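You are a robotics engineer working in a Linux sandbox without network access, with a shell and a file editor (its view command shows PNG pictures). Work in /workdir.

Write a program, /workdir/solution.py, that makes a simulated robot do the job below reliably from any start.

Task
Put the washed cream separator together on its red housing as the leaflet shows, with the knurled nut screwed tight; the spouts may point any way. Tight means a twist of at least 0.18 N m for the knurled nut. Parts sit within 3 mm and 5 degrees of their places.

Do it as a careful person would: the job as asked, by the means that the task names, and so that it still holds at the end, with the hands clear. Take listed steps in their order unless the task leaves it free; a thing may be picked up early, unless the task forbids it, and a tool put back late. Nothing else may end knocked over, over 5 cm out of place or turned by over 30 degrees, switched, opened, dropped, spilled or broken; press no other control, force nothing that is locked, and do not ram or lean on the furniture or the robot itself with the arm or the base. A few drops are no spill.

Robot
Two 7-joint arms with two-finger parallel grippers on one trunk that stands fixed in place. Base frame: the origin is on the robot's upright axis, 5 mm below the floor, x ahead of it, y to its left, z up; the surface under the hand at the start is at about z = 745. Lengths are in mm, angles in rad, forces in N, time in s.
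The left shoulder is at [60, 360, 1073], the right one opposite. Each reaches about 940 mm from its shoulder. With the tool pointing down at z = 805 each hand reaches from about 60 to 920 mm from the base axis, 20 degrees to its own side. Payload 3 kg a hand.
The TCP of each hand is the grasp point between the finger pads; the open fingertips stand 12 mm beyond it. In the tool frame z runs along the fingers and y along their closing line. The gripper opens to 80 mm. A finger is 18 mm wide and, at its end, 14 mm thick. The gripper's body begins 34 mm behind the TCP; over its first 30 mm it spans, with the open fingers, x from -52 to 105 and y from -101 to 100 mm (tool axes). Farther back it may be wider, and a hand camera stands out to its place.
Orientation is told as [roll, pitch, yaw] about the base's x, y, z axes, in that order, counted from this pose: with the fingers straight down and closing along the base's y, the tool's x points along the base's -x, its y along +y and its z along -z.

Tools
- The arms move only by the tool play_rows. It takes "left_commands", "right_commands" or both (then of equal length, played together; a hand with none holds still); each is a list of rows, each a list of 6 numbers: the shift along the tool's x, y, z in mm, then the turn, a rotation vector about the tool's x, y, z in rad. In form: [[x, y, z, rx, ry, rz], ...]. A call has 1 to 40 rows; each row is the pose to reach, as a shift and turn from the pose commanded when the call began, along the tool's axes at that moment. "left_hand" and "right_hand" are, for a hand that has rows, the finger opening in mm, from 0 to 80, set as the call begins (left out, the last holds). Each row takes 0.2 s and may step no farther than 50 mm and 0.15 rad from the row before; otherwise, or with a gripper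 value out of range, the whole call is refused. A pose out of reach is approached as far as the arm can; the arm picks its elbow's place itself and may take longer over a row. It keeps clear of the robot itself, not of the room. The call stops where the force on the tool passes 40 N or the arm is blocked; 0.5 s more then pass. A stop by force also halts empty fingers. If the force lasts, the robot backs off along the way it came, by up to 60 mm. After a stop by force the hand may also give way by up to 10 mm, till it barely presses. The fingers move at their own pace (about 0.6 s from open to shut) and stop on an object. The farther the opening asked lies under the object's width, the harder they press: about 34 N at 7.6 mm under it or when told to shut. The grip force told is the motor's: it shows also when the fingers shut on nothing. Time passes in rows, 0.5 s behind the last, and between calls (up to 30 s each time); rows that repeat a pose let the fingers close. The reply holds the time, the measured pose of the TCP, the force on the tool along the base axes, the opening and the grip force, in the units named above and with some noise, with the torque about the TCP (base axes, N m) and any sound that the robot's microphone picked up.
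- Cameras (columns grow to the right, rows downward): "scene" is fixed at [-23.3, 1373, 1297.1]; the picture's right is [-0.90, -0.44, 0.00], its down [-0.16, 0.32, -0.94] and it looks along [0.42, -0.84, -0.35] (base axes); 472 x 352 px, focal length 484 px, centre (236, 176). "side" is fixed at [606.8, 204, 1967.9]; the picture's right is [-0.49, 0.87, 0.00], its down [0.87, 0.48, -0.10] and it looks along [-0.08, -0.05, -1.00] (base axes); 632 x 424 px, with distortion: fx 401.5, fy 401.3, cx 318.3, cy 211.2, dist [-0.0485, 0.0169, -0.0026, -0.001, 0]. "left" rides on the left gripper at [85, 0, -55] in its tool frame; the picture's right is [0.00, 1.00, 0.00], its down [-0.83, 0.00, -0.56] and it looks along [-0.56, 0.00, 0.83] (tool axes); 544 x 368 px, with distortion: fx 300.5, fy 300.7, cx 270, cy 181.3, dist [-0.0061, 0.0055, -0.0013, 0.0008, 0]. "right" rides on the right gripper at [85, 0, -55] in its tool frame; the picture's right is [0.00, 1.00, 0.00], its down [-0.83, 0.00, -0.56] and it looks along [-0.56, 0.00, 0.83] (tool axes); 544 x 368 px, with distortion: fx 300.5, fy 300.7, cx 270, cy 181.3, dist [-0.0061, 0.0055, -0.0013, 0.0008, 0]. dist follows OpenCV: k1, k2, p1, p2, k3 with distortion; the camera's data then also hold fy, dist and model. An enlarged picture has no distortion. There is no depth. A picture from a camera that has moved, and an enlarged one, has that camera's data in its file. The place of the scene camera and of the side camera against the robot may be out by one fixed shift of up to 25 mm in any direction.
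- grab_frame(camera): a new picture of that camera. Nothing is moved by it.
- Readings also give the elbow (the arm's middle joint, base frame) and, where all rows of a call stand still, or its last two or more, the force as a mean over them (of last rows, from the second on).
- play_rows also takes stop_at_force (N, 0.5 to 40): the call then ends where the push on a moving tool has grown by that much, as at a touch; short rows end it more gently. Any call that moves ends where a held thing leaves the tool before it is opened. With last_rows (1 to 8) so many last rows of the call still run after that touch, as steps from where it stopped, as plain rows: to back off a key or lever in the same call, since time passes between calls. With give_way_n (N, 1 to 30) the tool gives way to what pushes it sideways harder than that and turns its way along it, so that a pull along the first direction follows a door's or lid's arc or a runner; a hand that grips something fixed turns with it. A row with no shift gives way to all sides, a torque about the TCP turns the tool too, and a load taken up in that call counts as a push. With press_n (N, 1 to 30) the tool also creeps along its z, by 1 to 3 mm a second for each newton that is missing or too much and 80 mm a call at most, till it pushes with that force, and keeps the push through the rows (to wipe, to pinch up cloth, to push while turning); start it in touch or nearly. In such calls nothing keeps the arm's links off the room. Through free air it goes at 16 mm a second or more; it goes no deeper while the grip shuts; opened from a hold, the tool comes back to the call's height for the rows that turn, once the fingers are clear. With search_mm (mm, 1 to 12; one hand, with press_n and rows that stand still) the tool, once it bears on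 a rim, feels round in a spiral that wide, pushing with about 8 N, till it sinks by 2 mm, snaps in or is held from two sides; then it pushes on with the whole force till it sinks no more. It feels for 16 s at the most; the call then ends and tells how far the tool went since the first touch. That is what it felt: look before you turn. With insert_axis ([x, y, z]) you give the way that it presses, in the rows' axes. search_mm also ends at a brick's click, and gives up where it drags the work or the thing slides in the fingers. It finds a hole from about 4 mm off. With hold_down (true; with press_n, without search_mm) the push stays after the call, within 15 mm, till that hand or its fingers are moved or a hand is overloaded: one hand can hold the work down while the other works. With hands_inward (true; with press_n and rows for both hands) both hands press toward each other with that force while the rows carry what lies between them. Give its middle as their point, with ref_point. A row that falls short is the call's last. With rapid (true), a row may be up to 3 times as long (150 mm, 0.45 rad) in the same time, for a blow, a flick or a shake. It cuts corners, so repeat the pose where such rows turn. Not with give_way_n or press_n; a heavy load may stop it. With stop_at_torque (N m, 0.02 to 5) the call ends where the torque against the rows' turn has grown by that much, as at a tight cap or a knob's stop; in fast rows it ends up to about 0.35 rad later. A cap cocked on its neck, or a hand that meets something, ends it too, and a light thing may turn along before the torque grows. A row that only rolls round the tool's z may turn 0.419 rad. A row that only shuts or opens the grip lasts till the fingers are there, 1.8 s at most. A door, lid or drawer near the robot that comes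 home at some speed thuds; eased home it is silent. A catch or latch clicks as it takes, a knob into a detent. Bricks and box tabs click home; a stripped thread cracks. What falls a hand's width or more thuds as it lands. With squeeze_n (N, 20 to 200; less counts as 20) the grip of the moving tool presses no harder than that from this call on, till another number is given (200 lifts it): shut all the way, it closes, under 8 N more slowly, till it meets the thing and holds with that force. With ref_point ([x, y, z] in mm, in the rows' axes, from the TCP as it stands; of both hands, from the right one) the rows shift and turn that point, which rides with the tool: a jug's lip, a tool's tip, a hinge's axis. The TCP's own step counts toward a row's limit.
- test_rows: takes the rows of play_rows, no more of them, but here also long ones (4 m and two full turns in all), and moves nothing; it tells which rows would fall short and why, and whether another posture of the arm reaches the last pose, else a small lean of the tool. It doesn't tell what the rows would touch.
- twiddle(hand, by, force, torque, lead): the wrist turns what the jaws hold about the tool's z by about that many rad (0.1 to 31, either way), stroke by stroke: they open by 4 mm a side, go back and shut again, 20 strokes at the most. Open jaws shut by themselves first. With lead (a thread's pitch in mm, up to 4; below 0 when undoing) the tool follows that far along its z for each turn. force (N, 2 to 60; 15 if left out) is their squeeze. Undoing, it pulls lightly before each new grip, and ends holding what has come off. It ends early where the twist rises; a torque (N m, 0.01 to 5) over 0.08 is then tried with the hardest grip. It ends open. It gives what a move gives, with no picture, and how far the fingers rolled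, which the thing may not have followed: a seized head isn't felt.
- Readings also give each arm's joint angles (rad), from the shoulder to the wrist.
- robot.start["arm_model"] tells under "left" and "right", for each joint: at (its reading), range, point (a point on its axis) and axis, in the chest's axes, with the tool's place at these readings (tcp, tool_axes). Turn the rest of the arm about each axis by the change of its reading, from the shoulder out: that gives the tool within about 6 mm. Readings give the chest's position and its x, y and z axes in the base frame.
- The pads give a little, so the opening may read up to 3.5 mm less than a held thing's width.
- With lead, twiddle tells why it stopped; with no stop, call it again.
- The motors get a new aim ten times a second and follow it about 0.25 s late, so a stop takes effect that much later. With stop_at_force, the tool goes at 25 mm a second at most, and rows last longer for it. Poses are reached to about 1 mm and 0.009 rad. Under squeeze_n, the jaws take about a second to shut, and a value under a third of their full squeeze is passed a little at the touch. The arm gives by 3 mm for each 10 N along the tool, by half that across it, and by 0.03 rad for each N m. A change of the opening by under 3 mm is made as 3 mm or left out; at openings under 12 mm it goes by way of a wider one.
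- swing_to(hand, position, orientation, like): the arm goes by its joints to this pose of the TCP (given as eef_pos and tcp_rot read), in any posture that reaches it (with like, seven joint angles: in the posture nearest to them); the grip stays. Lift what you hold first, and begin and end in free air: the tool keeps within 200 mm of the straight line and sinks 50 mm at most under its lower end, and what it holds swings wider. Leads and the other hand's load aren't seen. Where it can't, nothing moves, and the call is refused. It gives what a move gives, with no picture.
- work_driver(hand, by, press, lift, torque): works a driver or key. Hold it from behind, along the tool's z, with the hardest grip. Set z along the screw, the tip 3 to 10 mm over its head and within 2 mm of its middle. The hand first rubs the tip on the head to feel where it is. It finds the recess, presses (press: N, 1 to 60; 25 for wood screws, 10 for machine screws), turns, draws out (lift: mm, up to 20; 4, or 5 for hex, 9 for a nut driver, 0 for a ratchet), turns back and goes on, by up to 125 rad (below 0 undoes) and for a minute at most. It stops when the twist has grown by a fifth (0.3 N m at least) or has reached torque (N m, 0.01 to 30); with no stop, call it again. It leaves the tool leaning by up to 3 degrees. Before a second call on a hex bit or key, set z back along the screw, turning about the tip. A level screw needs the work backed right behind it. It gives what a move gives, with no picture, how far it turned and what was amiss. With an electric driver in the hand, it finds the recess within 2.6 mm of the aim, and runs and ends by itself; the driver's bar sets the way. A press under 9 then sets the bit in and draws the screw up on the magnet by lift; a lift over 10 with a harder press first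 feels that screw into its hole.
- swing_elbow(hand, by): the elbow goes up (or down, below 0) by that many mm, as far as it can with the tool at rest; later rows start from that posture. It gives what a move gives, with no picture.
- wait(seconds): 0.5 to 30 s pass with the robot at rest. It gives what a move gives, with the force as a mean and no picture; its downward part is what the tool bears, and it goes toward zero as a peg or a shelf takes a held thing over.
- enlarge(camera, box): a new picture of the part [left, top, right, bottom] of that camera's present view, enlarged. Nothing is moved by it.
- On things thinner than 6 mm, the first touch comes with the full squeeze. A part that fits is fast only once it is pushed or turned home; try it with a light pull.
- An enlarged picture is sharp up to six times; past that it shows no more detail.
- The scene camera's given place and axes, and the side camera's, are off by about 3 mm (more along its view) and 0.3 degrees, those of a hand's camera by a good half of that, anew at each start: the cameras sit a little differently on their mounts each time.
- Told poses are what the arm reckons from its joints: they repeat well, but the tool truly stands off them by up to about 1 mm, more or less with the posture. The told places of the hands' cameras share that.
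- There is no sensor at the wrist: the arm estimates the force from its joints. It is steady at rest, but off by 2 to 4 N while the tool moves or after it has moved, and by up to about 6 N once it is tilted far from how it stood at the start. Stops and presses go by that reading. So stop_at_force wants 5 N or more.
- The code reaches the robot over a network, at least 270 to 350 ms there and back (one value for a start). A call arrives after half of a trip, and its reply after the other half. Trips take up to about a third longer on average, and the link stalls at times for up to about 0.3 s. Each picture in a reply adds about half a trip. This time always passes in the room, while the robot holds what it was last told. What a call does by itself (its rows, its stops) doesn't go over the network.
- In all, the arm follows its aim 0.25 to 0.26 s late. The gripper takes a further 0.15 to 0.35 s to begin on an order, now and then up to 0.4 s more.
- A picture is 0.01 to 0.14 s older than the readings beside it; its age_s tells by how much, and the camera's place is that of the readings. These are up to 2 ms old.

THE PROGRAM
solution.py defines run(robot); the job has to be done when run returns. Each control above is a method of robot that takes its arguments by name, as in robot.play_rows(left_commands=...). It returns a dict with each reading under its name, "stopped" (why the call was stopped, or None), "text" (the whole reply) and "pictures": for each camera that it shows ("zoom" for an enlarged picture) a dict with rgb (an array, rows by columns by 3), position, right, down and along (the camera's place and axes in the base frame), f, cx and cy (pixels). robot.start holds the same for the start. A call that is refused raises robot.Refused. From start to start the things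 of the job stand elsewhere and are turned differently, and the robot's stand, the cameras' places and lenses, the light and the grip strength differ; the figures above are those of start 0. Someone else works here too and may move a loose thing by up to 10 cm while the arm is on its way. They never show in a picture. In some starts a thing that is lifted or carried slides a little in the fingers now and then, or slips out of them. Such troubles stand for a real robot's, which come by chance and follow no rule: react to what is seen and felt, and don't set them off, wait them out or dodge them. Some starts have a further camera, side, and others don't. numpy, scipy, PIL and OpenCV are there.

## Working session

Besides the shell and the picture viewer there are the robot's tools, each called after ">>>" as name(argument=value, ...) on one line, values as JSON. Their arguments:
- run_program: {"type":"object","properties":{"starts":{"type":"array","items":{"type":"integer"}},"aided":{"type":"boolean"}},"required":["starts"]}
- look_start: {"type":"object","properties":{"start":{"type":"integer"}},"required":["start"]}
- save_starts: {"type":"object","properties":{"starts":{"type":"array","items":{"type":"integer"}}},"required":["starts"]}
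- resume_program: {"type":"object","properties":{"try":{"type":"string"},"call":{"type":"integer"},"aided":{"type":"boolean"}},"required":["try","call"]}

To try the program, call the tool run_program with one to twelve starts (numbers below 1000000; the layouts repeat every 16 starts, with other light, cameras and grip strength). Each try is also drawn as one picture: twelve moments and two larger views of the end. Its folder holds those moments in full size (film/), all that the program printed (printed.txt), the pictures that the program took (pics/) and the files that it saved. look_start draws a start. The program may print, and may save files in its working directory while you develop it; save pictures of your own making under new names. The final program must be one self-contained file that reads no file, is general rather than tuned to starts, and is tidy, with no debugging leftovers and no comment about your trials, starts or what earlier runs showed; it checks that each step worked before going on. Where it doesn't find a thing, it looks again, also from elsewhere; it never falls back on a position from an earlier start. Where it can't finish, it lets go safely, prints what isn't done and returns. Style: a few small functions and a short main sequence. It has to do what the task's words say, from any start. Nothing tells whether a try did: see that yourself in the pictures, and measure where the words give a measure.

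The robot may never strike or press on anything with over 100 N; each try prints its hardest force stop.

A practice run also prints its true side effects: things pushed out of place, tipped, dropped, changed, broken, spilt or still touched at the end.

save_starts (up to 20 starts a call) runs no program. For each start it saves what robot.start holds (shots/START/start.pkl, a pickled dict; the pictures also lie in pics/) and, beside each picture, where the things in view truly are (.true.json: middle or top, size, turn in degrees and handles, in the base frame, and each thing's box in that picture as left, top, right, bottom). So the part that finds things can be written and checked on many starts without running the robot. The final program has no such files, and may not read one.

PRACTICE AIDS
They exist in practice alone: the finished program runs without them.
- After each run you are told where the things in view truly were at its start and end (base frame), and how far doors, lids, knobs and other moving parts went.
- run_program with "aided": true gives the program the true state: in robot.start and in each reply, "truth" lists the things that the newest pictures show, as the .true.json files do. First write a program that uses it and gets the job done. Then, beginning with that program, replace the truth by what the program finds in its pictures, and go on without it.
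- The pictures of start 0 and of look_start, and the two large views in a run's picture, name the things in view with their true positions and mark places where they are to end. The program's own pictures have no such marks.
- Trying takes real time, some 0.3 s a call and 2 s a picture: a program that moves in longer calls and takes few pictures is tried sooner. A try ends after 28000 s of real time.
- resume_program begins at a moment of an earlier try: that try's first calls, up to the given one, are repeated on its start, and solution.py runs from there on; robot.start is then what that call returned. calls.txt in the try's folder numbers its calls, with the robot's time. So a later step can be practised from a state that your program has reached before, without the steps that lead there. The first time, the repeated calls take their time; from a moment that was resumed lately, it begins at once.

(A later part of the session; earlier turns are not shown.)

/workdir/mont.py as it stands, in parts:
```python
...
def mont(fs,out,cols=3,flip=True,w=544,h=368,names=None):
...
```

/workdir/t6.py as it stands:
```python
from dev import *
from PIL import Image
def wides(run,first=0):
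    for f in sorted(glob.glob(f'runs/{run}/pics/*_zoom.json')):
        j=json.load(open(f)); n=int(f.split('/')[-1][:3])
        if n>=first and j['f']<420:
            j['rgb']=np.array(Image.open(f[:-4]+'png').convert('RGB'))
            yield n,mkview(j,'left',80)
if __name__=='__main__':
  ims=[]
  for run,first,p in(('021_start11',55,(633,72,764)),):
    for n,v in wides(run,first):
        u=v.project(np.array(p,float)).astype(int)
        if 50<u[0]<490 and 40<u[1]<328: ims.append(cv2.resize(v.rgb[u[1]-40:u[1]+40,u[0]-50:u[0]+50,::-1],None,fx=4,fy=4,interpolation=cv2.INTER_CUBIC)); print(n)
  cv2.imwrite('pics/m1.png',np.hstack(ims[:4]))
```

>>> run_program(starts=[412,413,414,415,416,417,418,419,420,421,422,423])

```text
start 412: the program ran to its end; ended at 999 s after 545 calls; force stops 0; side effects: none; picture: runs/054_start412/film.png
truly, at the start (base frame, mm): bowl base middle [604.0, -1.0, 783.0], turned -164.0 degrees; rubber ring middle [819.0, 109.0, 754.0], turned -107.0 degrees; cone disc middle [556.0, -173.0, 750.0], turned 96.0 degrees; cone disc middle [593.0, -286.0, 750.0], turned 95.0 degrees; cone disc middle [586.0, -478.0, 750.0], turned -61.0 degrees; cone disc middle [609.0, -362.0, 750.0], turned -84.0 degrees; necked disc middle [703.0, -223.0, 757.0], turned 7.0 degrees; bowl hood middle [518.0, 404.0, 772.0], turned 81.0 degrees; skim milk spout middle [876.0, -137.0, 759.0], turned 100.0 degrees; cream spout middle [761.0, -410.0, 763.0], turned 103.0 degrees; float chamber middle [559.0, 128.0, 762.0], turned 6.0 degrees; float middle [550.0, 301.0, 755.0], turned 151.0 degrees; milk tank middle [773.0, 365.0, 799.0], turned -77.0 degrees; knurled nut middle [885.0, -324.0, 746.0], turned 85.0 degrees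; ring rest middle [819.0, 109.0, 746.0], turned -17.0 degrees
truly, at the end (base frame, mm): bowl base middle [747.0, -14.0, 876.0], turned 37.0 degrees; rubber ring middle [747.0, -13.0, 841.0], turned 106.0 degrees; cone disc middle [747.0, -13.0, 852.0], turned -52.0 degrees; cone disc middle [747.0, -13.0, 858.0], turned -39.0 degrees; cone disc middle [748.0, -14.0, 870.0], turned -173.0 degrees; cone disc middle [747.0, -14.0, 864.0], turned 151.0 degrees; necked disc middle [747.0, -14.0, 883.0], turned -131.0 degrees; skim milk spout middle [771.0, 22.0, 867.0], turned 56.0 degrees; cream spout middle [704.0, -25.0, 901.0], turned -166.0 degrees; float chamber middle [747.0, -14.0, 938.0], turned 17.0 degrees; float middle [746.0, -12.0, 941.0], turned 130.0 degrees; milk tank middle [747.0, -13.0, 1011.0], turned -93.0 degrees; knurled nut middle [747.0, -14.0, 912.0], turned -40.0 degrees
knurled nut: the knurled nut is out of reach
knurled nut: the knurled nut is out of reach
knurled nut: the knurled nut is out of reach
The separator is put together.

start 413: the program ran to its end; ended at 867 s after 490 calls; force stops 0; side effects: none; picture: runs/054_start413/film.png
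truly, at the start (base frame, mm): bowl base middle [386.0, 10.0, 782.0], turned 9.0 degrees; rubber ring middle [695.0, 125.0, 754.0], turned -86.0 degrees; cone disc middle [347.0, -158.0, 749.0], turned 18.0 degrees; cone disc middle [362.0, -255.0, 749.0], turned 104.0 degrees; cone disc middle [387.0, -350.0, 749.0], turned -95.0 degrees; cone disc middle [356.0, -427.0, 749.0], turned -96.0 degrees; necked disc middle [457.0, -175.0, 756.0], turned 10.0 degrees; bowl hood middle [472.0, 483.0, 771.0], turned -102.0 degrees; skim milk spout middle [644.0, -266.0, 758.0], turned -91.0 degrees; cream spout middle [502.0, -336.0, 762.0], turned 91.0 degrees; float chamber middle [397.0, 185.0, 761.0], turned 114.0 degrees; float middle [478.0, 386.0, 754.0], turned 0.0 degrees; milk tank middle [680.0, 341.0, 798.0], turned 81.0 degrees; knurled nut middle [611.0, -110.0, 745.0], turned 51.0 degrees; ring rest middle [695.0, 125.0, 745.0], turned 4.0 degrees; leaflet middle [893.0, -288.0, 872.0], turned -93.0 degrees
truly, at the end (base frame, mm): bowl base middle [532.0, -9.0, 875.0], turned -121.0 degrees; rubber ring middle [532.0, -9.0, 841.0], turned 110.0 degrees; cone disc middle [532.0, -9.0, 851.0], turned -114.0 degrees; cone disc middle [532.0, -9.0, 857.0], turned -14.0 degrees; cone disc middle [532.0, -9.0, 863.0], turned 173.0 degrees; cone disc middle [532.0, -9.0, 869.0], turned -178.0 degrees; necked disc middle [532.0, -9.0, 882.0], turned -111.0 degrees; bowl hood middle [532.0, -9.0, 874.0], turned 72.0 degrees; skim milk spout middle [537.0, -52.0, 866.0], turned -83.0 degrees; cream spout middle [487.0, -3.0, 900.0], turned 172.0 degrees; float chamber middle [531.0, -9.0, 937.0], turned 90.0 degrees; float middle [531.0, -9.0, 940.0], turned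 -42.0 degrees; milk tank middle [532.0, -9.0, 1010.0], turned 44.0 degrees; knurled nut middle [532.0, -9.0, 911.0], turned -146.0 degrees
The separator is put together.

start 414: the program ran to its end; ended at 934 s after 537 calls; force stops 1, the hardest at 52 N; side effects: none; picture: runs/054_start414/film.png
truly, at the start (base frame, mm): bowl base middle [380.0, -204.0, 788.0], turned 90.0 degrees; rubber ring middle [721.0, -52.0, 759.0], turned -72.0 degrees; cone disc middle [493.0, -333.0, 755.0], turned -26.0 degrees; cone disc middle [478.0, -712.0, 755.0], turned 66.0 degrees; cone disc middle [388.0, -528.0, 755.0], turned 94.0 degrees; cone disc middle [437.0, -615.0, 755.0], turned 138.0 degrees; necked disc middle [632.0, -111.0, 762.0], turned 5.0 degrees; bowl hood middle [344.0, 172.0, 777.0], turned -40.0 degrees; skim milk spout middle [642.0, -389.0, 764.0], turned -83.0 degrees; cream spout middle [550.0, -507.0, 768.0], turned 97.0 degrees; float chamber middle [360.0, -38.0, 767.0], turned -81.0 degrees; float middle [292.0, 353.0, 760.0], turned 73.0 degrees; milk tank middle [610.0, 220.0, 804.0], turned -16.0 degrees; knurled nut middle [720.0, -196.0, 751.0], turned 178.0 degrees; ring rest middle [721.0, -52.0, 751.0], turned 18.0 degrees
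truly, at the end (base frame, mm): rubber ring middle [535.0, -161.0, 846.0], turned 68.0 degrees; cone disc middle [535.0, -161.0, 857.0], turned 102.0 degrees; cone disc middle [535.0, -161.0, 875.0], turned -91.0 degrees; cone disc middle [535.0, -161.0, 863.0], turned -73.0 degrees; cone disc middle [535.0, -161.0, 869.0], turned -52.0 degrees; necked disc middle [536.0, -161.0, 888.0], turned -125.0 degrees; bowl hood middle [536.0, -161.0, 880.0], turned 90.0 degrees; skim milk spout middle [572.0, -184.0, 872.0], turned -32.0 degrees; cream spout middle [498.0, -184.0, 906.0], turned -147.0 degrees; float chamber middle [535.0, -160.0, 943.0], turned -76.0 degrees; float middle [535.0, -159.0, 946.0], turned -29.0 degrees; milk tank middle [535.0, -160.0, 1016.0], turned -67.0 degrees; knurled nut middle [536.0, -161.0, 917.0], turned -66.0 degrees
milk tank: the milk tank is no longer where it was
milk tank: the left hand fell short
milk tank: stopped in row 3 (left hand): the force on the tool passed its limit at 52 N (the readings are from after the stop) (hand on the other arm); the commanded pose is now the measured one
milk tank: the right hand fell short
The separator is put together.

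start 415: the program ran to its end; ended at 925 s after 499 calls; force stops 0; side effects: none; picture: runs/054_start415/film.png
truly, at the start (base frame, mm): bowl base middle [570.0, 71.0, 774.0], turned 137.0 degrees; rubber ring middle [875.0, 243.0, 745.0], turned -94.0 degrees; cone disc middle [607.0, -68.0, 740.0], turned 139.0 degrees; cone disc middle [588.0, -183.0, 740.0], turned -74.0 degrees; cone disc middle [670.0, -310.0, 740.0], turned -72.0 degrees; cone disc middle [644.0, -443.0, 740.0], turned -167.0 degrees; necked disc middle [687.0, -156.0, 747.0], turned -123.0 degrees; bowl hood middle [541.0, 356.0, 762.0], turned 123.0 degrees; skim milk spout middle [875.0, -192.0, 749.0], turned -84.0 degrees; cream spout middle [782.0, -310.0, 753.0], turned 96.0 degrees; float chamber middle [707.0, 176.0, 752.0], turned 128.0 degrees; float middle [534.0, 470.0, 745.0], turned 8.0 degrees; milk tank middle [775.0, 455.0, 790.0], turned -128.0 degrees; knurled nut middle [781.0, -176.0, 737.0], turned -84.0 degrees
truly, at the end (base frame, mm): bowl base middle [770.0, 37.0, 867.0], turned -96.0 degrees; rubber ring middle [770.0, 38.0, 832.0], turned 36.0 degrees; cone disc middle [770.0, 38.0, 842.0], turned -99.0 degrees; cone disc middle [770.0, 37.0, 848.0], turned 69.0 degrees; cone disc middle [770.0, 37.0, 854.0], turned 75.0 degrees; cone disc middle [770.0, 37.0, 860.0], turned -8.0 degrees; necked disc middle [770.0, 37.0, 873.0], turned 11.0 degrees; bowl hood middle [771.0, 37.0, 865.0], turned -141.0 degrees; skim milk spout middle [803.0, 9.0, 857.0], turned -41.0 degrees; cream spout middle [728.0, 25.0, 891.0], turned -163.0 degrees; float chamber middle [769.0, 37.0, 928.0], turned 120.0 degrees; float middle [770.0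, 37.0, 931.0], turned -30.0 degrees; milk tank middle [769.0, 37.0, 1002.0], turned -174.0 degrees; knurled nut middle [770.0, 37.0, 903.0], turned 26.0 degrees
The separator is put together.

start 416: the program ran to its end; ended at 928 s after 528 calls; force stops 0; side effects: none; picture: runs/054_start416/film.png
truly, at the start (base frame, mm): bowl base middle [355.0, 213.0, 788.0], turned -92.0 degrees; rubber ring middle [713.0, 275.0, 759.0], turned -90.0 degrees; cone disc middle [417.0, 93.0, 754.0], turned 5.0 degrees; cone disc middle [545.0, -368.0, 754.0], turned 120.0 degrees; cone disc middle [365.0, -117.0, 754.0], turned -76.0 degrees; cone disc middle [359.0, -216.0, 754.0], turned -20.0 degrees; necked disc middle [374.0, -8.0, 761.0], turned 154.0 degrees; bowl hood middle [348.0, 665.0, 776.0], turned 97.0 degrees; skim milk spout middle [646.0, -44.0, 763.0], turned -87.0 degrees; cream spout middle [540.0, -139.0, 767.0], turned 94.0 degrees; float chamber middle [441.0, 362.0, 766.0], turned -64.0 degrees; float middle [455.0, 516.0, 759.0], turned 28.0 degrees; milk tank middle [715.0, 556.0, 804.0], turned 108.0 degrees; knurled nut middle [544.0, 51.0, 751.0], turned -90.0 degrees; ring rest middle [713.0, 275.0, 751.0], turned 0.0 degrees; leaflet middle [856.0, -161.0, 877.0], turned -96.0 degrees
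truly, at the end (base frame, mm): bowl base middle [552.0, 189.0, 881.0], turned 47.0 degrees; rubber ring middle [553.0, 189.0, 846.0], turned 44.0 degrees; cone disc middle [553.0, 189.0, 856.0], turned 115.0 degrees; cone disc middle [553.0, 189.0, 874.0], turned -62.0 degrees; cone disc middle [553.0, 189.0, 862.0], turned 62.0 degrees; cone disc middle [553.0, 189.0, 868.0], turned 132.0 degrees; necked disc middle [553.0, 189.0, 887.0], turned -77.0 degrees; bowl hood middle [553.0, 189.0, 879.0], turned 160.0 degrees; skim milk spout middle [549.0, 146.0, 871.0], turned -94.0 degrees; cream spout middle [510.0, 180.0, 905.0], turned -167.0 degrees; float chamber middle [553.0, 189.0, 942.0], turned -97.0 degrees; float middle [553.0, 189.0, 945.0], turned -11.0 degrees; milk tank middle [553.0, 189.0, 1016.0], turned 72.0 degrees; knurled nut middle [552.0, 189.0, 916.0], turned -62.0 degrees
skim milk spout: the skim milk spout is no longer where it was
The separator is put together.

start 417: the program ran to its end; ended at 949 s after 516 calls; force stops 0; side effects: none; picture: runs/054_start417/film.png
truly, at the start (base frame, mm): bowl base middle [305.0, 0.0, 786.0], turned -92.0 degrees; rubber ring middle [689.0, 99.0, 757.0], turned -109.0 degrees; cone disc middle [400.0, -112.0, 753.0], turned 55.0 degrees; cone disc middle [288.0, -156.0, 753.0], turned -45.0 degrees; cone disc middle [335.0, -322.0, 753.0], turned -84.0 degrees; cone disc middle [342.0, -448.0, 753.0], turned -12.0 degrees; necked disc middle [574.0, -74.0, 760.0], turned 95.0 degrees; bowl hood middle [292.0, 378.0, 775.0], turned 102.0 degrees; skim milk spout middle [539.0, -226.0, 762.0], turned -92.0 degrees; cream spout middle [512.0, -446.0, 766.0],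 turned 149.0 degrees; float chamber middle [292.0, 175.0, 765.0], turned 29.0 degrees; float middle [301.0, 478.0, 758.0], turned -28.0 degrees; milk tank middle [500.0, 400.0, 802.0], turned -95.0 degrees; knurled nut middle [363.0, -221.0, 749.0], turned -106.0 degrees; ring rest middle [689.0, 99.0, 749.0], turned -19.0 degrees; leaflet middle [769.0, -288.0, 876.0], turned -94.0 degrees
truly, at the end (base frame, mm): bowl base middle [468.0, 16.0, 879.0], turned 84.0 degrees; rubber ring middle [468.0, 16.0, 844.0], turned 61.0 degrees; cone disc middle [468.0, 16.0, 855.0], turned -138.0 degrees; cone disc middle [468.0, 16.0, 861.0], turned 173.0 degrees; cone disc middle [468.0, 16.0, 867.0], turned 129.0 degrees; cone disc middle [468.0, 16.0, 873.0], turned -123.0 degrees; necked disc middle [468.0, 16.0, 886.0], turned -134.0 degrees; skim milk spout middle [484.0, -26.0, 870.0], turned -69.0 degrees; cream spout middle [426.0, 7.0, 904.0], turned -169.0 degrees; float chamber middle [469.0, 15.0, 941.0], turned 56.0 degrees; float middle [469.0, 15.0, 944.0], turned -66.0 degrees; milk tank middle [469.0, 15.0, 1014.0], turned -153.0 degrees; knurled nut middle [468.0, 16.0, 915.0], turned 81.0 degrees
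cone disc: the cone disc is no longer where it was
The separator is put together.

start 418: the program ran to its end; ended at 1074 s after 601 calls; force stops 1, the hardest at 40 N; side effects: sep chamber is still touched; picture: runs/054_start418/film.png
truly, at the start (base frame, mm): bowl base middle [503.0, 69.0, 785.0], turned -79.0 degrees; rubber ring middle [869.0, 189.0, 756.0], turned -71.0 degrees; cone disc middle [541.0, -50.0, 752.0], turned 166.0 degrees; cone disc middle [589.0, -463.0, 752.0], turned -43.0 degrees; cone disc middle [502.0, -234.0, 752.0], turned 172.0 degrees; cone disc middle [555.0, -322.0, 752.0], turned -77.0 degrees; necked disc middle [620.0, -160.0, 759.0], turned -143.0 degrees; bowl hood middle [476.0, 429.0, 774.0], turned -35.0 degrees; skim milk spout middle [795.0, -110.0, 761.0], turned -63.0 degrees; cream spout middle [735.0, -373.0, 765.0], turned -102.0 degrees; float chamber middle [596.0, 267.0, 764.0], turned -111.0 degrees; float middle [433.0, 189.0, 757.0], turned -23.0 degrees; milk tank middle [809.0, 481.0, 801.0], turned -82.0 degrees; knurled nut middle [656.0, -33.0, 748.0], turned 35.0 degrees
truly, at the end (base frame, mm): bowl base middle [676.0, 95.0, 878.0], turned -68.0 degrees; rubber ring middle [676.0, 95.0, 843.0], turned -124.0 degrees; cone disc middle [676.0, 95.0, 854.0], turned 170.0 degrees; cone disc middle [676.0, 95.0, 872.0], turned 6.0 degrees; cone disc middle [676.0, 95.0, 860.0], turned -170.0 degrees; necked disc middle [676.0, 96.0, 885.0], turned -129.0 degrees; bowl hood middle [676.0, 95.0, 877.0], turned -68.0 degrees; skim milk spout middle [708.0, 71.0, 868.0], turned -35.0 degrees; cream spout middle [708.0, 64.0, 907.0], turned -49.0 degrees; float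 chamber middle [379.0, 341.0, 1145.0], turned -118.0 degrees; float middle [433.0, 189.0, 757.0], turned -23.0 degrees; milk tank middle [809.0, 481.0, 801.0], turned -82.0 degrees; knurled nut middle [676.0, 95.0, 914.0], turned -1.0 degrees
float chamber: stopped in row 1 (left hand): the force on the tool passed its limit at 40 N (the readings are from after the stop); the commanded pose is now the measured one
float chamber: the cream spout is no longer where it was
float chamber: the cream spout is not held as it should be
float chamber: the cream spout is no longer where it was
float chamber: the cream spout is not held as it should be
float chamber: the cream spout is no longer where it was
float chamber: the cream spout is no longer where it was
float chamber: the fingers met something on the way to the cream spout
float chamber: the cream spout is not held as it should be
float chamber: the cream spout is no longer where it was
Stopped: the float chamber could not be put in its place. Not put on: cream spout, float chamber, float, milk tank

start 419: the program ran to its end; ended at 996 s after 549 calls; force stops 0; side effects: none; picture: runs/054_start419/film.png
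truly, at the start (base frame, mm): bowl base middle [567.0, -136.0, 774.0], turned 31.0 degrees; rubber ring middle [828.0, -7.0, 746.0], turned -67.0 degrees; cone disc middle [582.0, -300.0, 741.0], turned -2.0 degrees; cone disc middle [477.0, -238.0, 741.0], turned 27.0 degrees; cone disc middle [495.0, -459.0, 741.0], turned -164.0 degrees; cone disc middle [484.0, -623.0, 741.0], turned -79.0 degrees; necked disc middle [682.0, -293.0, 748.0], turned -164.0 degrees; bowl hood middle [605.0, 297.0, 763.0], turned -81.0 degrees; skim milk spout middle [788.0, -402.0, 750.0], turned -96.0 degrees; cream spout middle [668.0, -458.0, 754.0], turned 86.0 degrees; float chamber middle [565.0, 29.0, 753.0], turned -176.0 degrees; float middle [633.0, 174.0, 746.0], turned -76.0 degrees; milk tank middle [869.0, 254.0, 790.0], turned -64.0 degrees; knurled nut middle [564.0, -554.0, 737.0], turned 160.0 degrees; ring rest middle [828.0, -7.0, 737.0], turned 23.0 degrees
truly, at the end (base frame, mm): bowl base middle [717.0, -114.0, 867.0], turned -91.0 degrees; rubber ring middle [717.0, -115.0, 833.0], turned -99.0 degrees; cone disc middle [717.0, -114.0, 843.0], turned -73.0 degrees; cone disc middle [717.0, -114.0, 849.0], turned -54.0 degrees; cone disc middle [717.0, -114.0, 861.0], turned 34.0 degrees; necked disc middle [717.0, -114.0, 874.0], turned 112.0 degrees; bowl hood middle [717.0, -114.0, 866.0], turned 162.0 degrees; skim milk spout middle [717.0, -158.0, 858.0], turned -90.0 degrees; cream spout middle [739.0, -77.0, 892.0], turned 59.0 degrees; float chamber middle [717.0, -114.0, 929.0], turned -164.0 degrees; float middle [717.0, -114.0, 932.0], turned -98.0 degrees; milk tank middle [717.0, -114.0, 1002.0], turned -76.0 degrees; knurled nut middle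 [717.0, -114.0, 903.0], turned 80.0 degrees
bowl base: the bowl base is no longer where it was
cone disc: stopped in row 4 (right hand): the held thing left the tool; the commanded pose is now the measured one
The separator is put together.

start 420: the program ran to its end; ended at 845 s after 468 calls; force stops 0; side effects: none; picture: runs/054_start420/film.png
truly, at the start (base frame, mm): bowl base middle [306.0, 76.0, 793.0], turned -177.0 degrees; rubber ring middle [604.0, 181.0, 764.0], turned -86.0 degrees; cone disc middle [430.0, -114.0, 759.0], turned 138.0 degrees; cone disc middle [332.0, -140.0, 759.0], turned 21.0 degrees; cone disc middle [375.0, -241.0, 759.0], turned -114.0 degrees; cone disc middle [316.0, -384.0, 759.0], turned 146.0 degrees; necked disc middle [435.0, 160.0, 766.0], turned -99.0 degrees; bowl hood middle [477.0, 539.0, 781.0], turned -139.0 degrees; skim milk spout middle [651.0, -149.0, 768.0], turned 1.0 degrees; cream spout middle [544.0, -447.0, 772.0], turned -98.0 degrees; float chamber middle [455.0, 269.0, 771.0], turned -101.0 degrees; float middle [345.0, 365.0, 764.0], turned -91.0 degrees; milk tank middle [714.0, 408.0, 809.0], turned -32.0 degrees; knurled nut middle [419.0, 96.0, 756.0], turned -180.0 degrees; ring rest middle [604.0, 181.0, 756.0], turned 4.0 degrees; leaflet middle [898.0, -225.0, 882.0], turned -103.0 degrees
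truly, at the end (base frame, mm): bowl base middle [533.0, 25.0, 886.0], turned 2.0 degrees; rubber ring middle [533.0, 25.0, 851.0], turned 18.0 degrees; cone disc middle [533.0, 25.0, 861.0], turned -52.0 degrees; cone disc middle [533.0, 25.0, 867.0], turned -173.0 degrees; cone disc middle [533.0, 25.0, 873.0], turned 70.0 degrees; cone disc middle [533.0, 25.0, 879.0], turned -1.0 degrees; necked disc middle [533.0, 25.0, 892.0], turned 100.0 degrees; bowl hood middle [533.0, 25.0, 884.0], turned -32.0 degrees; skim milk spout middle [569.0, 49.0, 876.0], turned 34.0 degrees; cream spout middle [549.0, -16.0, 910.0], turned -68.0 degrees; float chamber middle [532.0, 25.0, 947.0], turned -137.0 degrees; float middle [532.0, 25.0, 950.0], turned -128.0 degrees; milk tank middle [532.0, 25.0, 1021.0], turned -73.0 degrees; knurled nut middle [533.0, 25.0, 921.0], turned -73.0 degrees
The separator is put together.

start 421: the program ran to its end; ended at 929 s after 502 calls; force stops 0; side effects: none; picture: runs/054_start421/film.png
truly, at the start (base frame, mm): bowl base middle [400.0, -1.0, 783.0], turned 157.0 degrees; rubber ring middle [691.0, 128.0, 754.0], turned -52.0 degrees; cone disc middle [533.0, 152.0, 749.0], turned -26.0 degrees; cone disc middle [365.0, -204.0, 749.0], turned 107.0 degrees; cone disc middle [492.0, -322.0, 749.0], turned -138.0 degrees; cone disc middle [386.0, -341.0, 749.0], turned -132.0 degrees; necked disc middle [518.0, -210.0, 756.0], turned -57.0 degrees; bowl hood middle [371.0, 474.0, 771.0], turned 180.0 degrees; skim milk spout middle [641.0, -246.0, 758.0], turned -91.0 degrees; cream spout middle [643.0, -461.0, 762.0], turned 19.0 degrees; float chamber middle [417.0, 129.0, 761.0], turned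 -83.0 degrees; float middle [360.0, 267.0, 754.0], turned 13.0 degrees; milk tank middle [551.0, 398.0, 799.0], turned -173.0 degrees; knurled nut middle [447.0, -555.0, 746.0], turned -109.0 degrees; ring rest middle [691.0, 128.0, 746.0], turned 38.0 degrees
truly, at the end (base frame, mm): bowl base middle [571.0, -20.0, 876.0], turned 29.0 degrees; rubber ring middle [572.0, -20.0, 841.0], turned 132.0 degrees; cone disc middle [572.0, -20.0, 851.0], turned -167.0 degrees; cone disc middle [572.0, -20.0, 857.0], turned -7.0 degrees; cone disc middle [572.0, -20.0, 863.0], turned 140.0 degrees; cone disc middle [572.0, -20.0, 869.0], turned 144.0 degrees; necked disc middle [572.0, -20.0, 882.0], turned -156.0 degrees; bowl hood middle [572.0, -20.0, 874.0], turned 22.0 degrees; skim milk spout middle [573.0, -63.0, 866.0], turned -88.0 degrees; cream spout middle [598.0, 16.0, 900.0], turned 53.0 degrees; float chamber middle [572.0, -20.0, 937.0], turned -101.0 degrees; float middle [571.0, -19.0, 940.0], turned -6.0 degrees; milk tank middle [571.0, -20.0, 1011.0], turned 134.0 degrees; knurled nut middle [571.0, -20.0, 911.0], turned 179.0 degrees
cone disc: the cone disc is no longer where it was
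The separator is put together.

start 422: the program ran to its end; ended at 914 s after 508 calls; force stops 0; side effects: none; picture: runs/054_start422/film.png
truly, at the start (base frame, mm): bowl base middle [575.0, 12.0, 790.0], turned 81.0 degrees; rubber ring middle [868.0, 59.0, 762.0], turned -67.0 degrees; cone disc middle [617.0, -95.0, 757.0], turned 137.0 degrees; cone disc middle [552.0, -232.0, 757.0], turned -81.0 degrees; cone disc middle [596.0, -350.0, 757.0], turned -102.0 degrees; cone disc middle [707.0, -525.0, 757.0], turned -76.0 degrees; necked disc middle [639.0, -210.0, 764.0], turned -94.0 degrees; bowl hood middle [632.0, 374.0, 779.0], turned 103.0 degrees; skim milk spout middle [848.0, -266.0, 766.0], turned -92.0 degrees; cream spout middle [732.0, -359.0, 770.0], turned 91.0 degrees; float chamber middle [575.0, 161.0, 769.0], turned -98.0 degrees; float middle [694.0, 196.0, 762.0], turned 168.0 degrees; milk tank middle [882.0, 389.0, 806.0], turned -74.0 degrees; knurled nut middle [746.0, -206.0, 753.0], turned -97.0 degrees
truly, at the end (base frame, mm): bowl base middle [751.0, -13.0, 883.0], turned -28.0 degrees; rubber ring middle [752.0, -13.0, 849.0], turned -91.0 degrees; cone disc middle [752.0, -13.0, 859.0], turned 40.0 degrees; cone disc middle [752.0, -13.0, 865.0], turned -171.0 degrees; cone disc middle [751.0, -13.0, 871.0], turned -176.0 degrees; cone disc middle [751.0, -13.0, 877.0], turned 169.0 degrees; necked disc middle [752.0, -13.0, 890.0], turned 177.0 degrees; bowl hood middle [751.0, -12.0, 882.0], turned -28.0 degrees; skim milk spout middle [788.0, -36.0, 874.0], turned -32.0 degrees; cream spout middle [709.0, -22.0, 908.0], turned -167.0 degrees; float chamber middle [752.0, -12.0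, 945.0], turned -75.0 degrees; float middle [750.0, -13.0, 948.0], turned 154.0 degrees; milk tank middle [751.0, -12.0, 1018.0], turned -119.0 degrees; knurled nut middle [751.0, -13.0, 919.0], turned 148.0 degrees
The separator is put together.

start 423: the program ran to its end; ended at 884 s after 505 calls; force stops 0; side effects: none; picture: runs/054_start423/film.png
truly, at the start (base frame, mm): bowl base middle [531.0, -69.0, 780.0], turned -127.0 degrees; rubber ring middle [855.0, 22.0, 751.0], turned -124.0 degrees; cone disc middle [543.0, -176.0, 746.0], turned -82.0 degrees; cone disc middle [629.0, -246.0, 746.0], turned -61.0 degrees; cone disc middle [678.0, -351.0, 746.0], turned 164.0 degrees; cone disc middle [478.0, -429.0, 746.0], turned -9.0 degrees; necked disc middle [508.0, 37.0, 753.0], turned 177.0 degrees; bowl hood middle [546.0, 363.0, 768.0], turned -78.0 degrees; skim milk spout middle [830.0, -253.0, 755.0], turned -93.0 degrees; cream spout middle [726.0, -527.0, 759.0], turned -67.0 degrees; float chamber middle [649.0, 136.0, 758.0], turned -88.0 degrees; float middle [527.0, 263.0, 751.0], turned 89.0 degrees; milk tank middle [820.0, 368.0, 796.0], turned 41.0 degrees; knurled nut middle [720.0, -237.0, 743.0], turned -26.0 degrees
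truly, at the end (base frame, mm): bowl base middle [711.0, -58.0, 873.0], turned 132.0 degrees; rubber ring middle [711.0, -58.0, 838.0], turned 114.0 degrees; cone disc middle [711.0, -58.0, 848.0], turned -170.0 degrees; cone disc middle [711.0, -58.0, 854.0], turned -141.0 degrees; cone disc middle [711.0, -58.0, 860.0], turned 137.0 degrees; cone disc middle [711.0, -58.0, 866.0], turned -69.0 degrees; necked disc middle [711.0, -58.0, 879.0], turned 67.0 degrees; bowl hood middle [711.0, -57.0, 871.0], turned 155.0 degrees; skim milk spout middle [746.0, -83.0, 863.0], turned -36.0 degrees; cream spout middle [741.0, -88.0, 897.0], turned -45.0 degrees; float chamber middle [710.0, -58.0, 934.0], turned -87.0 degrees; float middle [710.0, -58.0, 937.0], turned 69.0 degrees; milk tank middle [710.0, -58.0, 1008.0], turned 20.0 degrees; knurled nut middle [711.0, -58.0, 909.0], turned -152.0 degrees
The separator is put together.
```

View /workdir/runs/054_start418/film.png

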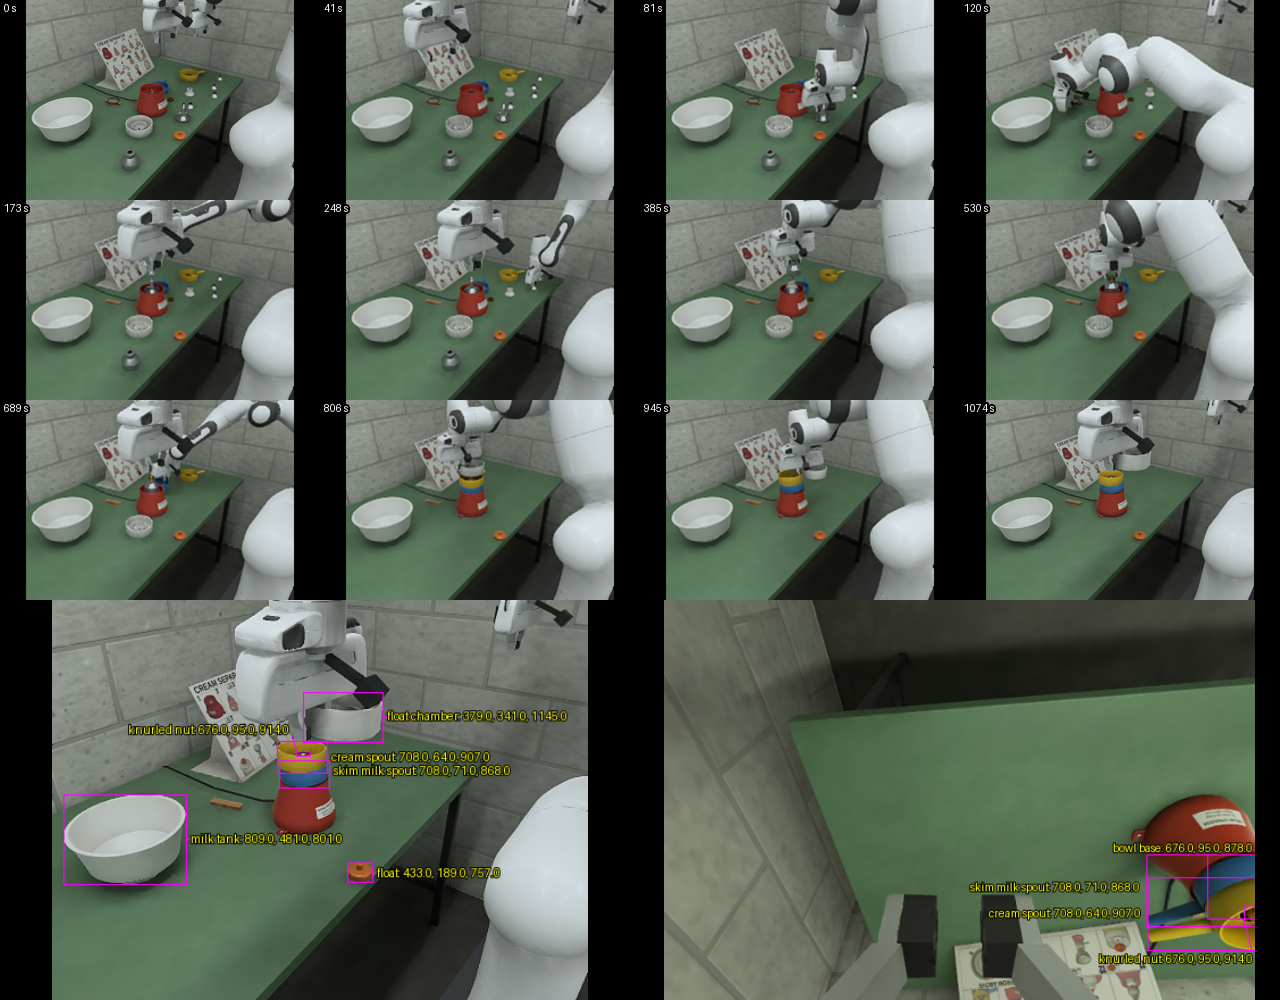

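View /workdir/runs/054_start414/film.png

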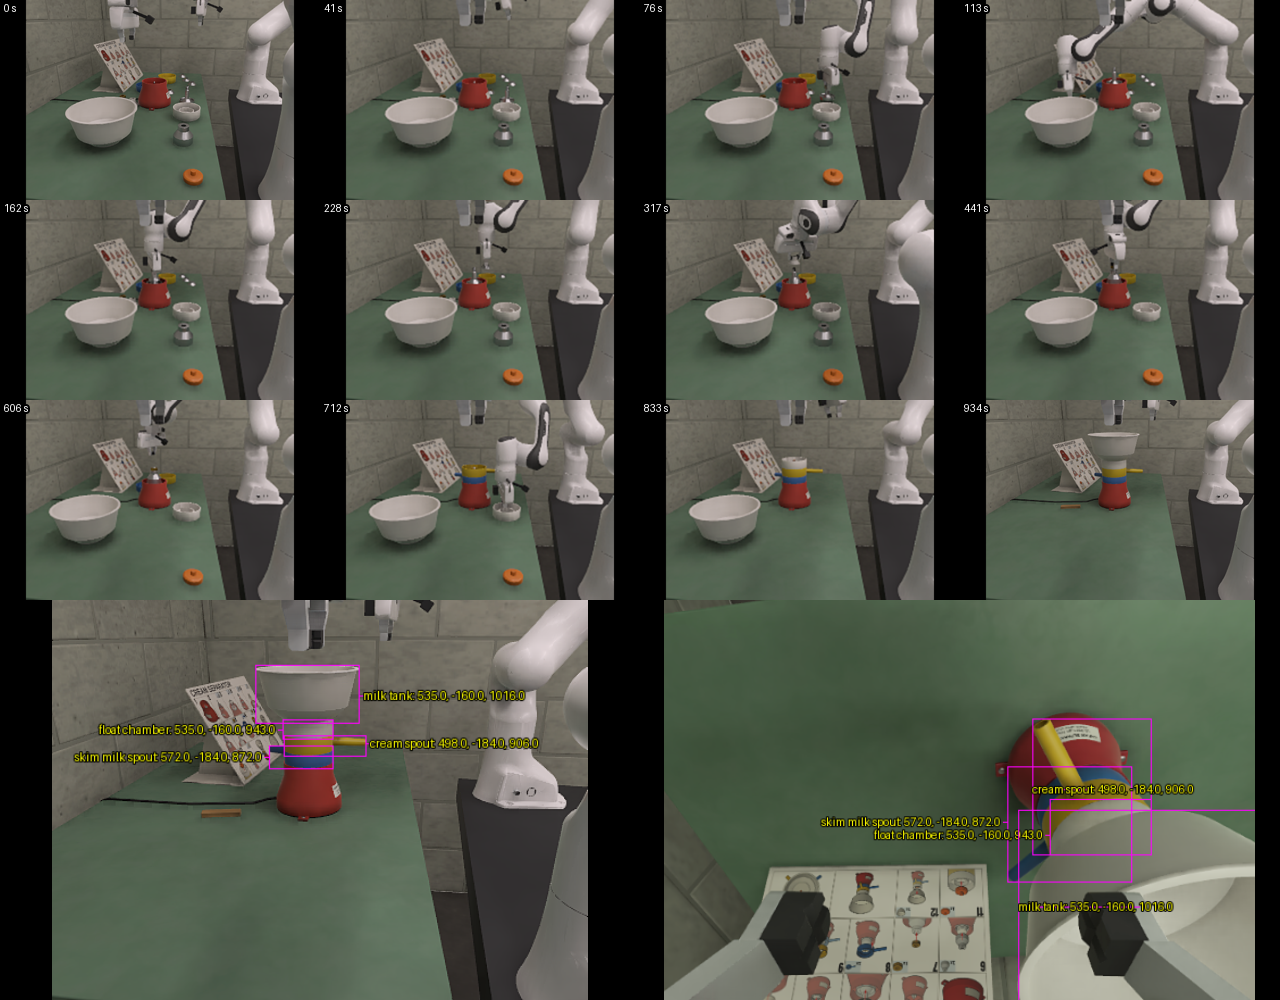

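```bash
cd /workdir && cat mont.py resume.py r3.py; cat t12.py; ls runs/054_start418/pics | grep png | tail -75 | tr '\n' ' '; echo; ls runs/054_start414/pics | grep png | tail -30 | tr '\n' ' '
```

```text
import sys,pickle,cv2,numpy as np
def load(f):
    if f.endswith('.pkl'): return np.ascontiguousarray(pickle.load(open(f,'rb'))['rgb'][:,:,::-1])
    return cv2.imread(f)
def mont(fs,out,cols=3,flip=True,w=544,h=368,names=None):
    rows=(len(fs)+cols-1)//cols
    can=np.zeros((rows*h,cols*w,3),np.uint8)
    for i,f in enumerate(fs):
        im=load(f) if isinstance(f,str) else f
        if flip: im=im[::-1,::-1]
        s=min(w/im.shape[1],h/im.shape[0])
        im=cv2.resize(im,(int(im.shape[1]*s),int(im.shape[0]*s)),interpolation=cv2.INTER_AREA if s<1 else cv2.INTER_CUBIC)
        t=names[i] if names else (f.split('/')[-1] if isinstance(f,str) else '')
        cv2.putText(im,t,(3,14),0,.5,(0,255,255),1)
        can[i//cols*h:i//cols*h+im.shape[0],i%cols*w:i%cols*w+im.shape[1]]=im
    cv2.imwrite(out,can)
if __name__=='__main__':
    mont(sys.argv[3:],sys.argv[1],int(sys.argv[2]))

def resumed(robot):
    robot.start.setdefault("arm_model",{'left': {'at': [0.06981, -0.07906, 0.04154, 1.97309, 0.00489, 1.24704, 0.10873], 'range': [[-2.86234, 2.86234], [-1.72788, 1.72788], [-2.86234, 2.86234], [0.10472, 3.03687], [-2.86234, 2.86234], [-0.57596, 3.12414], [-3.64774, 2.07694]], 'point': [[60.0, 360.0, 0.0], [60.0, 360.0, 0.0], [35.1, 361.7, 315.0], [116.9, 352.6, 321.5], [504.8, 309.4, 277.7], [504.8, 309.4, 277.7], [592.3, 299.6, 170.8]], 'axis': [[0.0, 0.0, -1.0], [0.0697, 0.9976, 0.0], [0.0787, -0.0055, -0.9969], [0.111, 0.9938, 0.0033], [-0.9424, 0.1042, 0.3178], [0.1094, 0.994, -0.0014], [-0.0003, 0.0014, 1.0]], 'slides': [False, False, False, False, False, False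, False], 'tcp': [592.3, 299.5, 70.8], 'tool_axes': [[-1.0, 0.001, -0.0003], [0.001, 1.0, -0.0014], [0.0003, -0.0014, -1.0]]}, 'right': {'at': [0.09128, -0.01937, 0.0672, 2.15618, 0.0014, 1.00461, 0.15865], 'range': [[-2.86234, 2.86234], [-1.72788, 1.72788], [-2.86234, 2.86234], [0.10472, 3.03687], [-2.86234, 2.86234], [-0.57596, 3.12414], [-3.64774, 2.07694]], 'point': [[60.0, -360.0, 0.0], [60.0, -360.0, 0.0], [53.9, -360.6, 315.9], [135.4, -347.5, 317.5], [499.1, -289.6, 181.2], [499.1, -289.6, 181.2], [586.1, -275.8, 74.2]], 'axis': [[0.0, 0.0, 1.0], [-0.0911, 0.9958, 0.0], [-0.0192, -0.0018, 0.9998], [-0.1577, 0.9875, -0.0013], [0.8335, 0.1324, -0.5364], [-0.157, 0.9876, -0.0001], [0.0001, -0.0001, -1.0]], 'slides': [False, False, False, False, False, False, False], 'tcp': [586.1, -275.8, -25.8], 'tool_axes': [[-1.0, 0.001, -0.0001], [0.001, 1.0, -0.0001], [0.0001, -0.0001, -1.0]]}}); robot.start.setdefault("chest position",[0,0,1073.]); robot.start.setdefault("pictures",{})
    r=robot.wait(seconds=0.5)
    for k,v in r.items():
        if k!="pictures": robot.start[k]=v
    for s in("left","right"): robot.start["pictures"][s]=robot.grab_frame(camera=s)["pictures"][s]
    return Bench(robot)


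def run(robot):
    bench=resumed(robot)
    hand=min(bench.hands,key=lambda h:h.pose[2,3]); print(hand.side,hand.pose[:3,3],hand.opening)
    at=(*hand.pose[:2,3],740)
    def tr():
        r=robot.grab_frame(camera=hand.side); o=''
        for t in r.get('truth',[]):
            if t['name'] in('bowl base','bowl hood','knurled nut'): o+=f" {t['name'][-4:]} {np.int32(t['centre'])} y{t['yaw']:.0f} t{t.get('tilt')}"
        return o
    bench.stack=[Thing(HOUSING,pose(at))]; bench.on_table.append(pose(at))
    for p,h in STEPS[:9]: bench.stack.append(Thing(p,bench.seat(h)))
    for h in bench.hands: h.move(raised(h.aim,max(0,1080-h.aim[2,3]))); h.calibrate()
    bench.measure_stack(hand)
    _wrap(G,'centre_on_nut',lambda r,*a:print('stands %.1f'%r,tr()))
    _wrap(G,'level_hood',lambda r,*a:print('levelled',tr()))
    def tw(r,hand,holder):
        print('felt %.2f'%r,tr())
        if not hasattr(bench,'undone'):
            bench.undone=1; s=hand.aim; hand.grip(0); z=hand.reply[f"{holder.side}_ft_torque"][2]; o=[]
            for i in range(12): hand.play(helix(hand.aim,-.04)); o.append(round(z-hand.reply[f"{holder.side}_ft_torque"][2],2))
            print('undo',o,tr()); hand.grip(42); hand.move(s); print('again',G['twist'](hand,holder))
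    _wrap(G,'twist',tw)
    bench.undone=1; print(tr())
    screw_tight(bench)
from t6 import *
def allz(run,first=0):
    for f in sorted(glob.glob(f'runs/{run}/pics/*_zoom.json')):
        j=json.load(open(f)); n=int(f.split('/')[-1][:3])
        if n>=first:
            j['rgb']=np.array(Image.open(f[:-4]+'png').convert('RGB'))
            yield n,mkview(j,'left',80)
def crops(run,first,p,r=55,most=4):
    out=[]
    for n,v in allz(run,first):
        u=v.project(np.array(p,float)); s=v.scale(np.array(p,float))
        if 20<u[0]<524 and 20<u[1]<348:
            im=cv2.getRectSubPix(np.ascontiguousarray(v.rgb[:,:,::-1]),(int(2*r*s*1.47),int(2*r*s)),tuple(u))
            out.append((-s,f'{run[4:]} {n}',cv2.resize(im,(400,272),interpolation=cv2.INTER_CUBIC)))
    return sorted(out,key=lambda o:o[0])[:most]
if __name__=='__main__':
    c=crops('035_start210',85,(843,176,751))+crops('035_start214',300,(729,-109,757),35)
    mont([x[2] for x in c],'pics/m1.png',4,names=[x[1] for x in c],w=400,h=272)
496_zoom.png 502_zoom.png 504_zoom.png 510_zoom.png 513_zoom.png 515_zoom.png 518_zoom.png 519_zoom.png 521_zoom.png 522_zoom.png 524_zoom.png 525_zoom.png 527_zoom.png 528_zoom.png 530_zoom.png 531_zoom.png 534_zoom.png 535_zoom.png 537_zoom.png 539_zoom.png 540_zoom.png 542_zoom.png 543_zoom.png 545_zoom.png 546_zoom.png 548_zoom.png 559_zoom.png 560_zoom.png 562_zoom.png 563_zoom.png 565_zoom.png 566_zoom.png 568_zoom.png 570_zoom.png 571_zoom.png 573_zoom.png 574_zoom.png 576_zoom.png 577_zoom.png 579_zoom.png 589_zoom.png 590_zoom.png 592_zoom.png 593_zoom.png 595_zoom.png 596_zoom.png 598_zoom.png 600_zoom.png 601_zoom.png 603_zoom.png 604_zoom.png 606_zoom.png 607_zoom.png 609_zoom.png 611_zoom.png 612_zoom.png 614_zoom.png 616_zoom.png 618_zoom.png 619_zoom.png 621_zoom.png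 627_zoom.png 628_zoom.png 630_zoom.png 631_zoom.png 633_zoom.png 634_zoom.png 636_zoom.png 647_zoom.png 648_zoom.png 650_zoom.png 651_zoom.png 653_zoom.png 654_zoom.png 656_zoom.png 
511_zoom.png 515_zoom.png 516_zoom.png 520_zoom.png 521_zoom.png 523_zoom.png 524_zoom.png 526_zoom.png 527_zoom.png 529_zoom.png 530_zoom.png 538_zoom.png 539_zoom.png 541_zoom.png 542_zoom.png 544_zoom.png 545_zoom.png 547_zoom.png 548_zoom.png 552_zoom.png 556_zoom.png 557_zoom.png 560_zoom.png 562_zoom.png 571_zoom.png 574_zoom.png 580_zoom.png 585_zoom.png 587_zoom.png 591_zoom.png 
```

```bash
cd /workdir && ls runs/054_start418/pics | grep png | sed -n '/^4[6-9]/p' | tr '\n' ' '; sed -n 435,480p runs/054_start418/calls.txt | tr '\n' ';'; python3 - <<'E'
from mont import *
import glob
fs=sorted(glob.glob('runs/054_start418/pics/*_zoom.png'))
i=[k for k,f in enumerate(fs) if '/496_' in f][0]
mont(fs[i-4:i+8],'pics/m1.png',4,w=400,h=272)
E
```

```text
462_zoom.png 465_zoom.png 469_zoom.png 472_zoom.png 474_zoom.png 476_zoom.png 481_zoom.png 487_zoom.png 489_zoom.png 492_zoom.png 496_zoom.png 435 772.9 s play_rows;436 773.2 s enlarge;437 775.1 s play_rows;438 775.4 s enlarge;439 777.7 s play_rows;440 779.9 s play_rows;441 780.3 s enlarge;442 785.0 s play_rows;443 786.8 s swing_to;444 790.0 s play_rows;445 790.4 s enlarge;446 792.3 s play_rows;447 794.9 s play_rows;448 796.2 s play_rows;449 798.0 s play_rows;450 800.1 s play_rows;451 800.5 s enlarge;452 805.5 s play_rows;453 805.9 s enlarge;454 808.0 s play_rows;455 809.2 s play_rows;456 810.5 s play_rows;457 813.0 s play_rows;458 813.3 s enlarge;459 815.5 s play_rows;460 817.3 s play_rows;461 817.7 s enlarge;462 819.6 s play_rows;463 819.9 s enlarge;464 821.8 s play_rows;465 823.6 s play_rows;466 824.0 s enlarge;467 824.5 s enlarge;468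 829.1 s play_rows;469 829.5 s enlarge;470 830.0 s enlarge;471 835.4 s play_rows;472 835.8 s enlarge;473 836.3 s enlarge;474 840.9 s play_rows;475 841.2 s enlarge;476 841.8 s enlarge;477 845.0 s play_rows;478 845.4 s enlarge;479 845.9 s enlarge;480 850.0 s play_rows;
```

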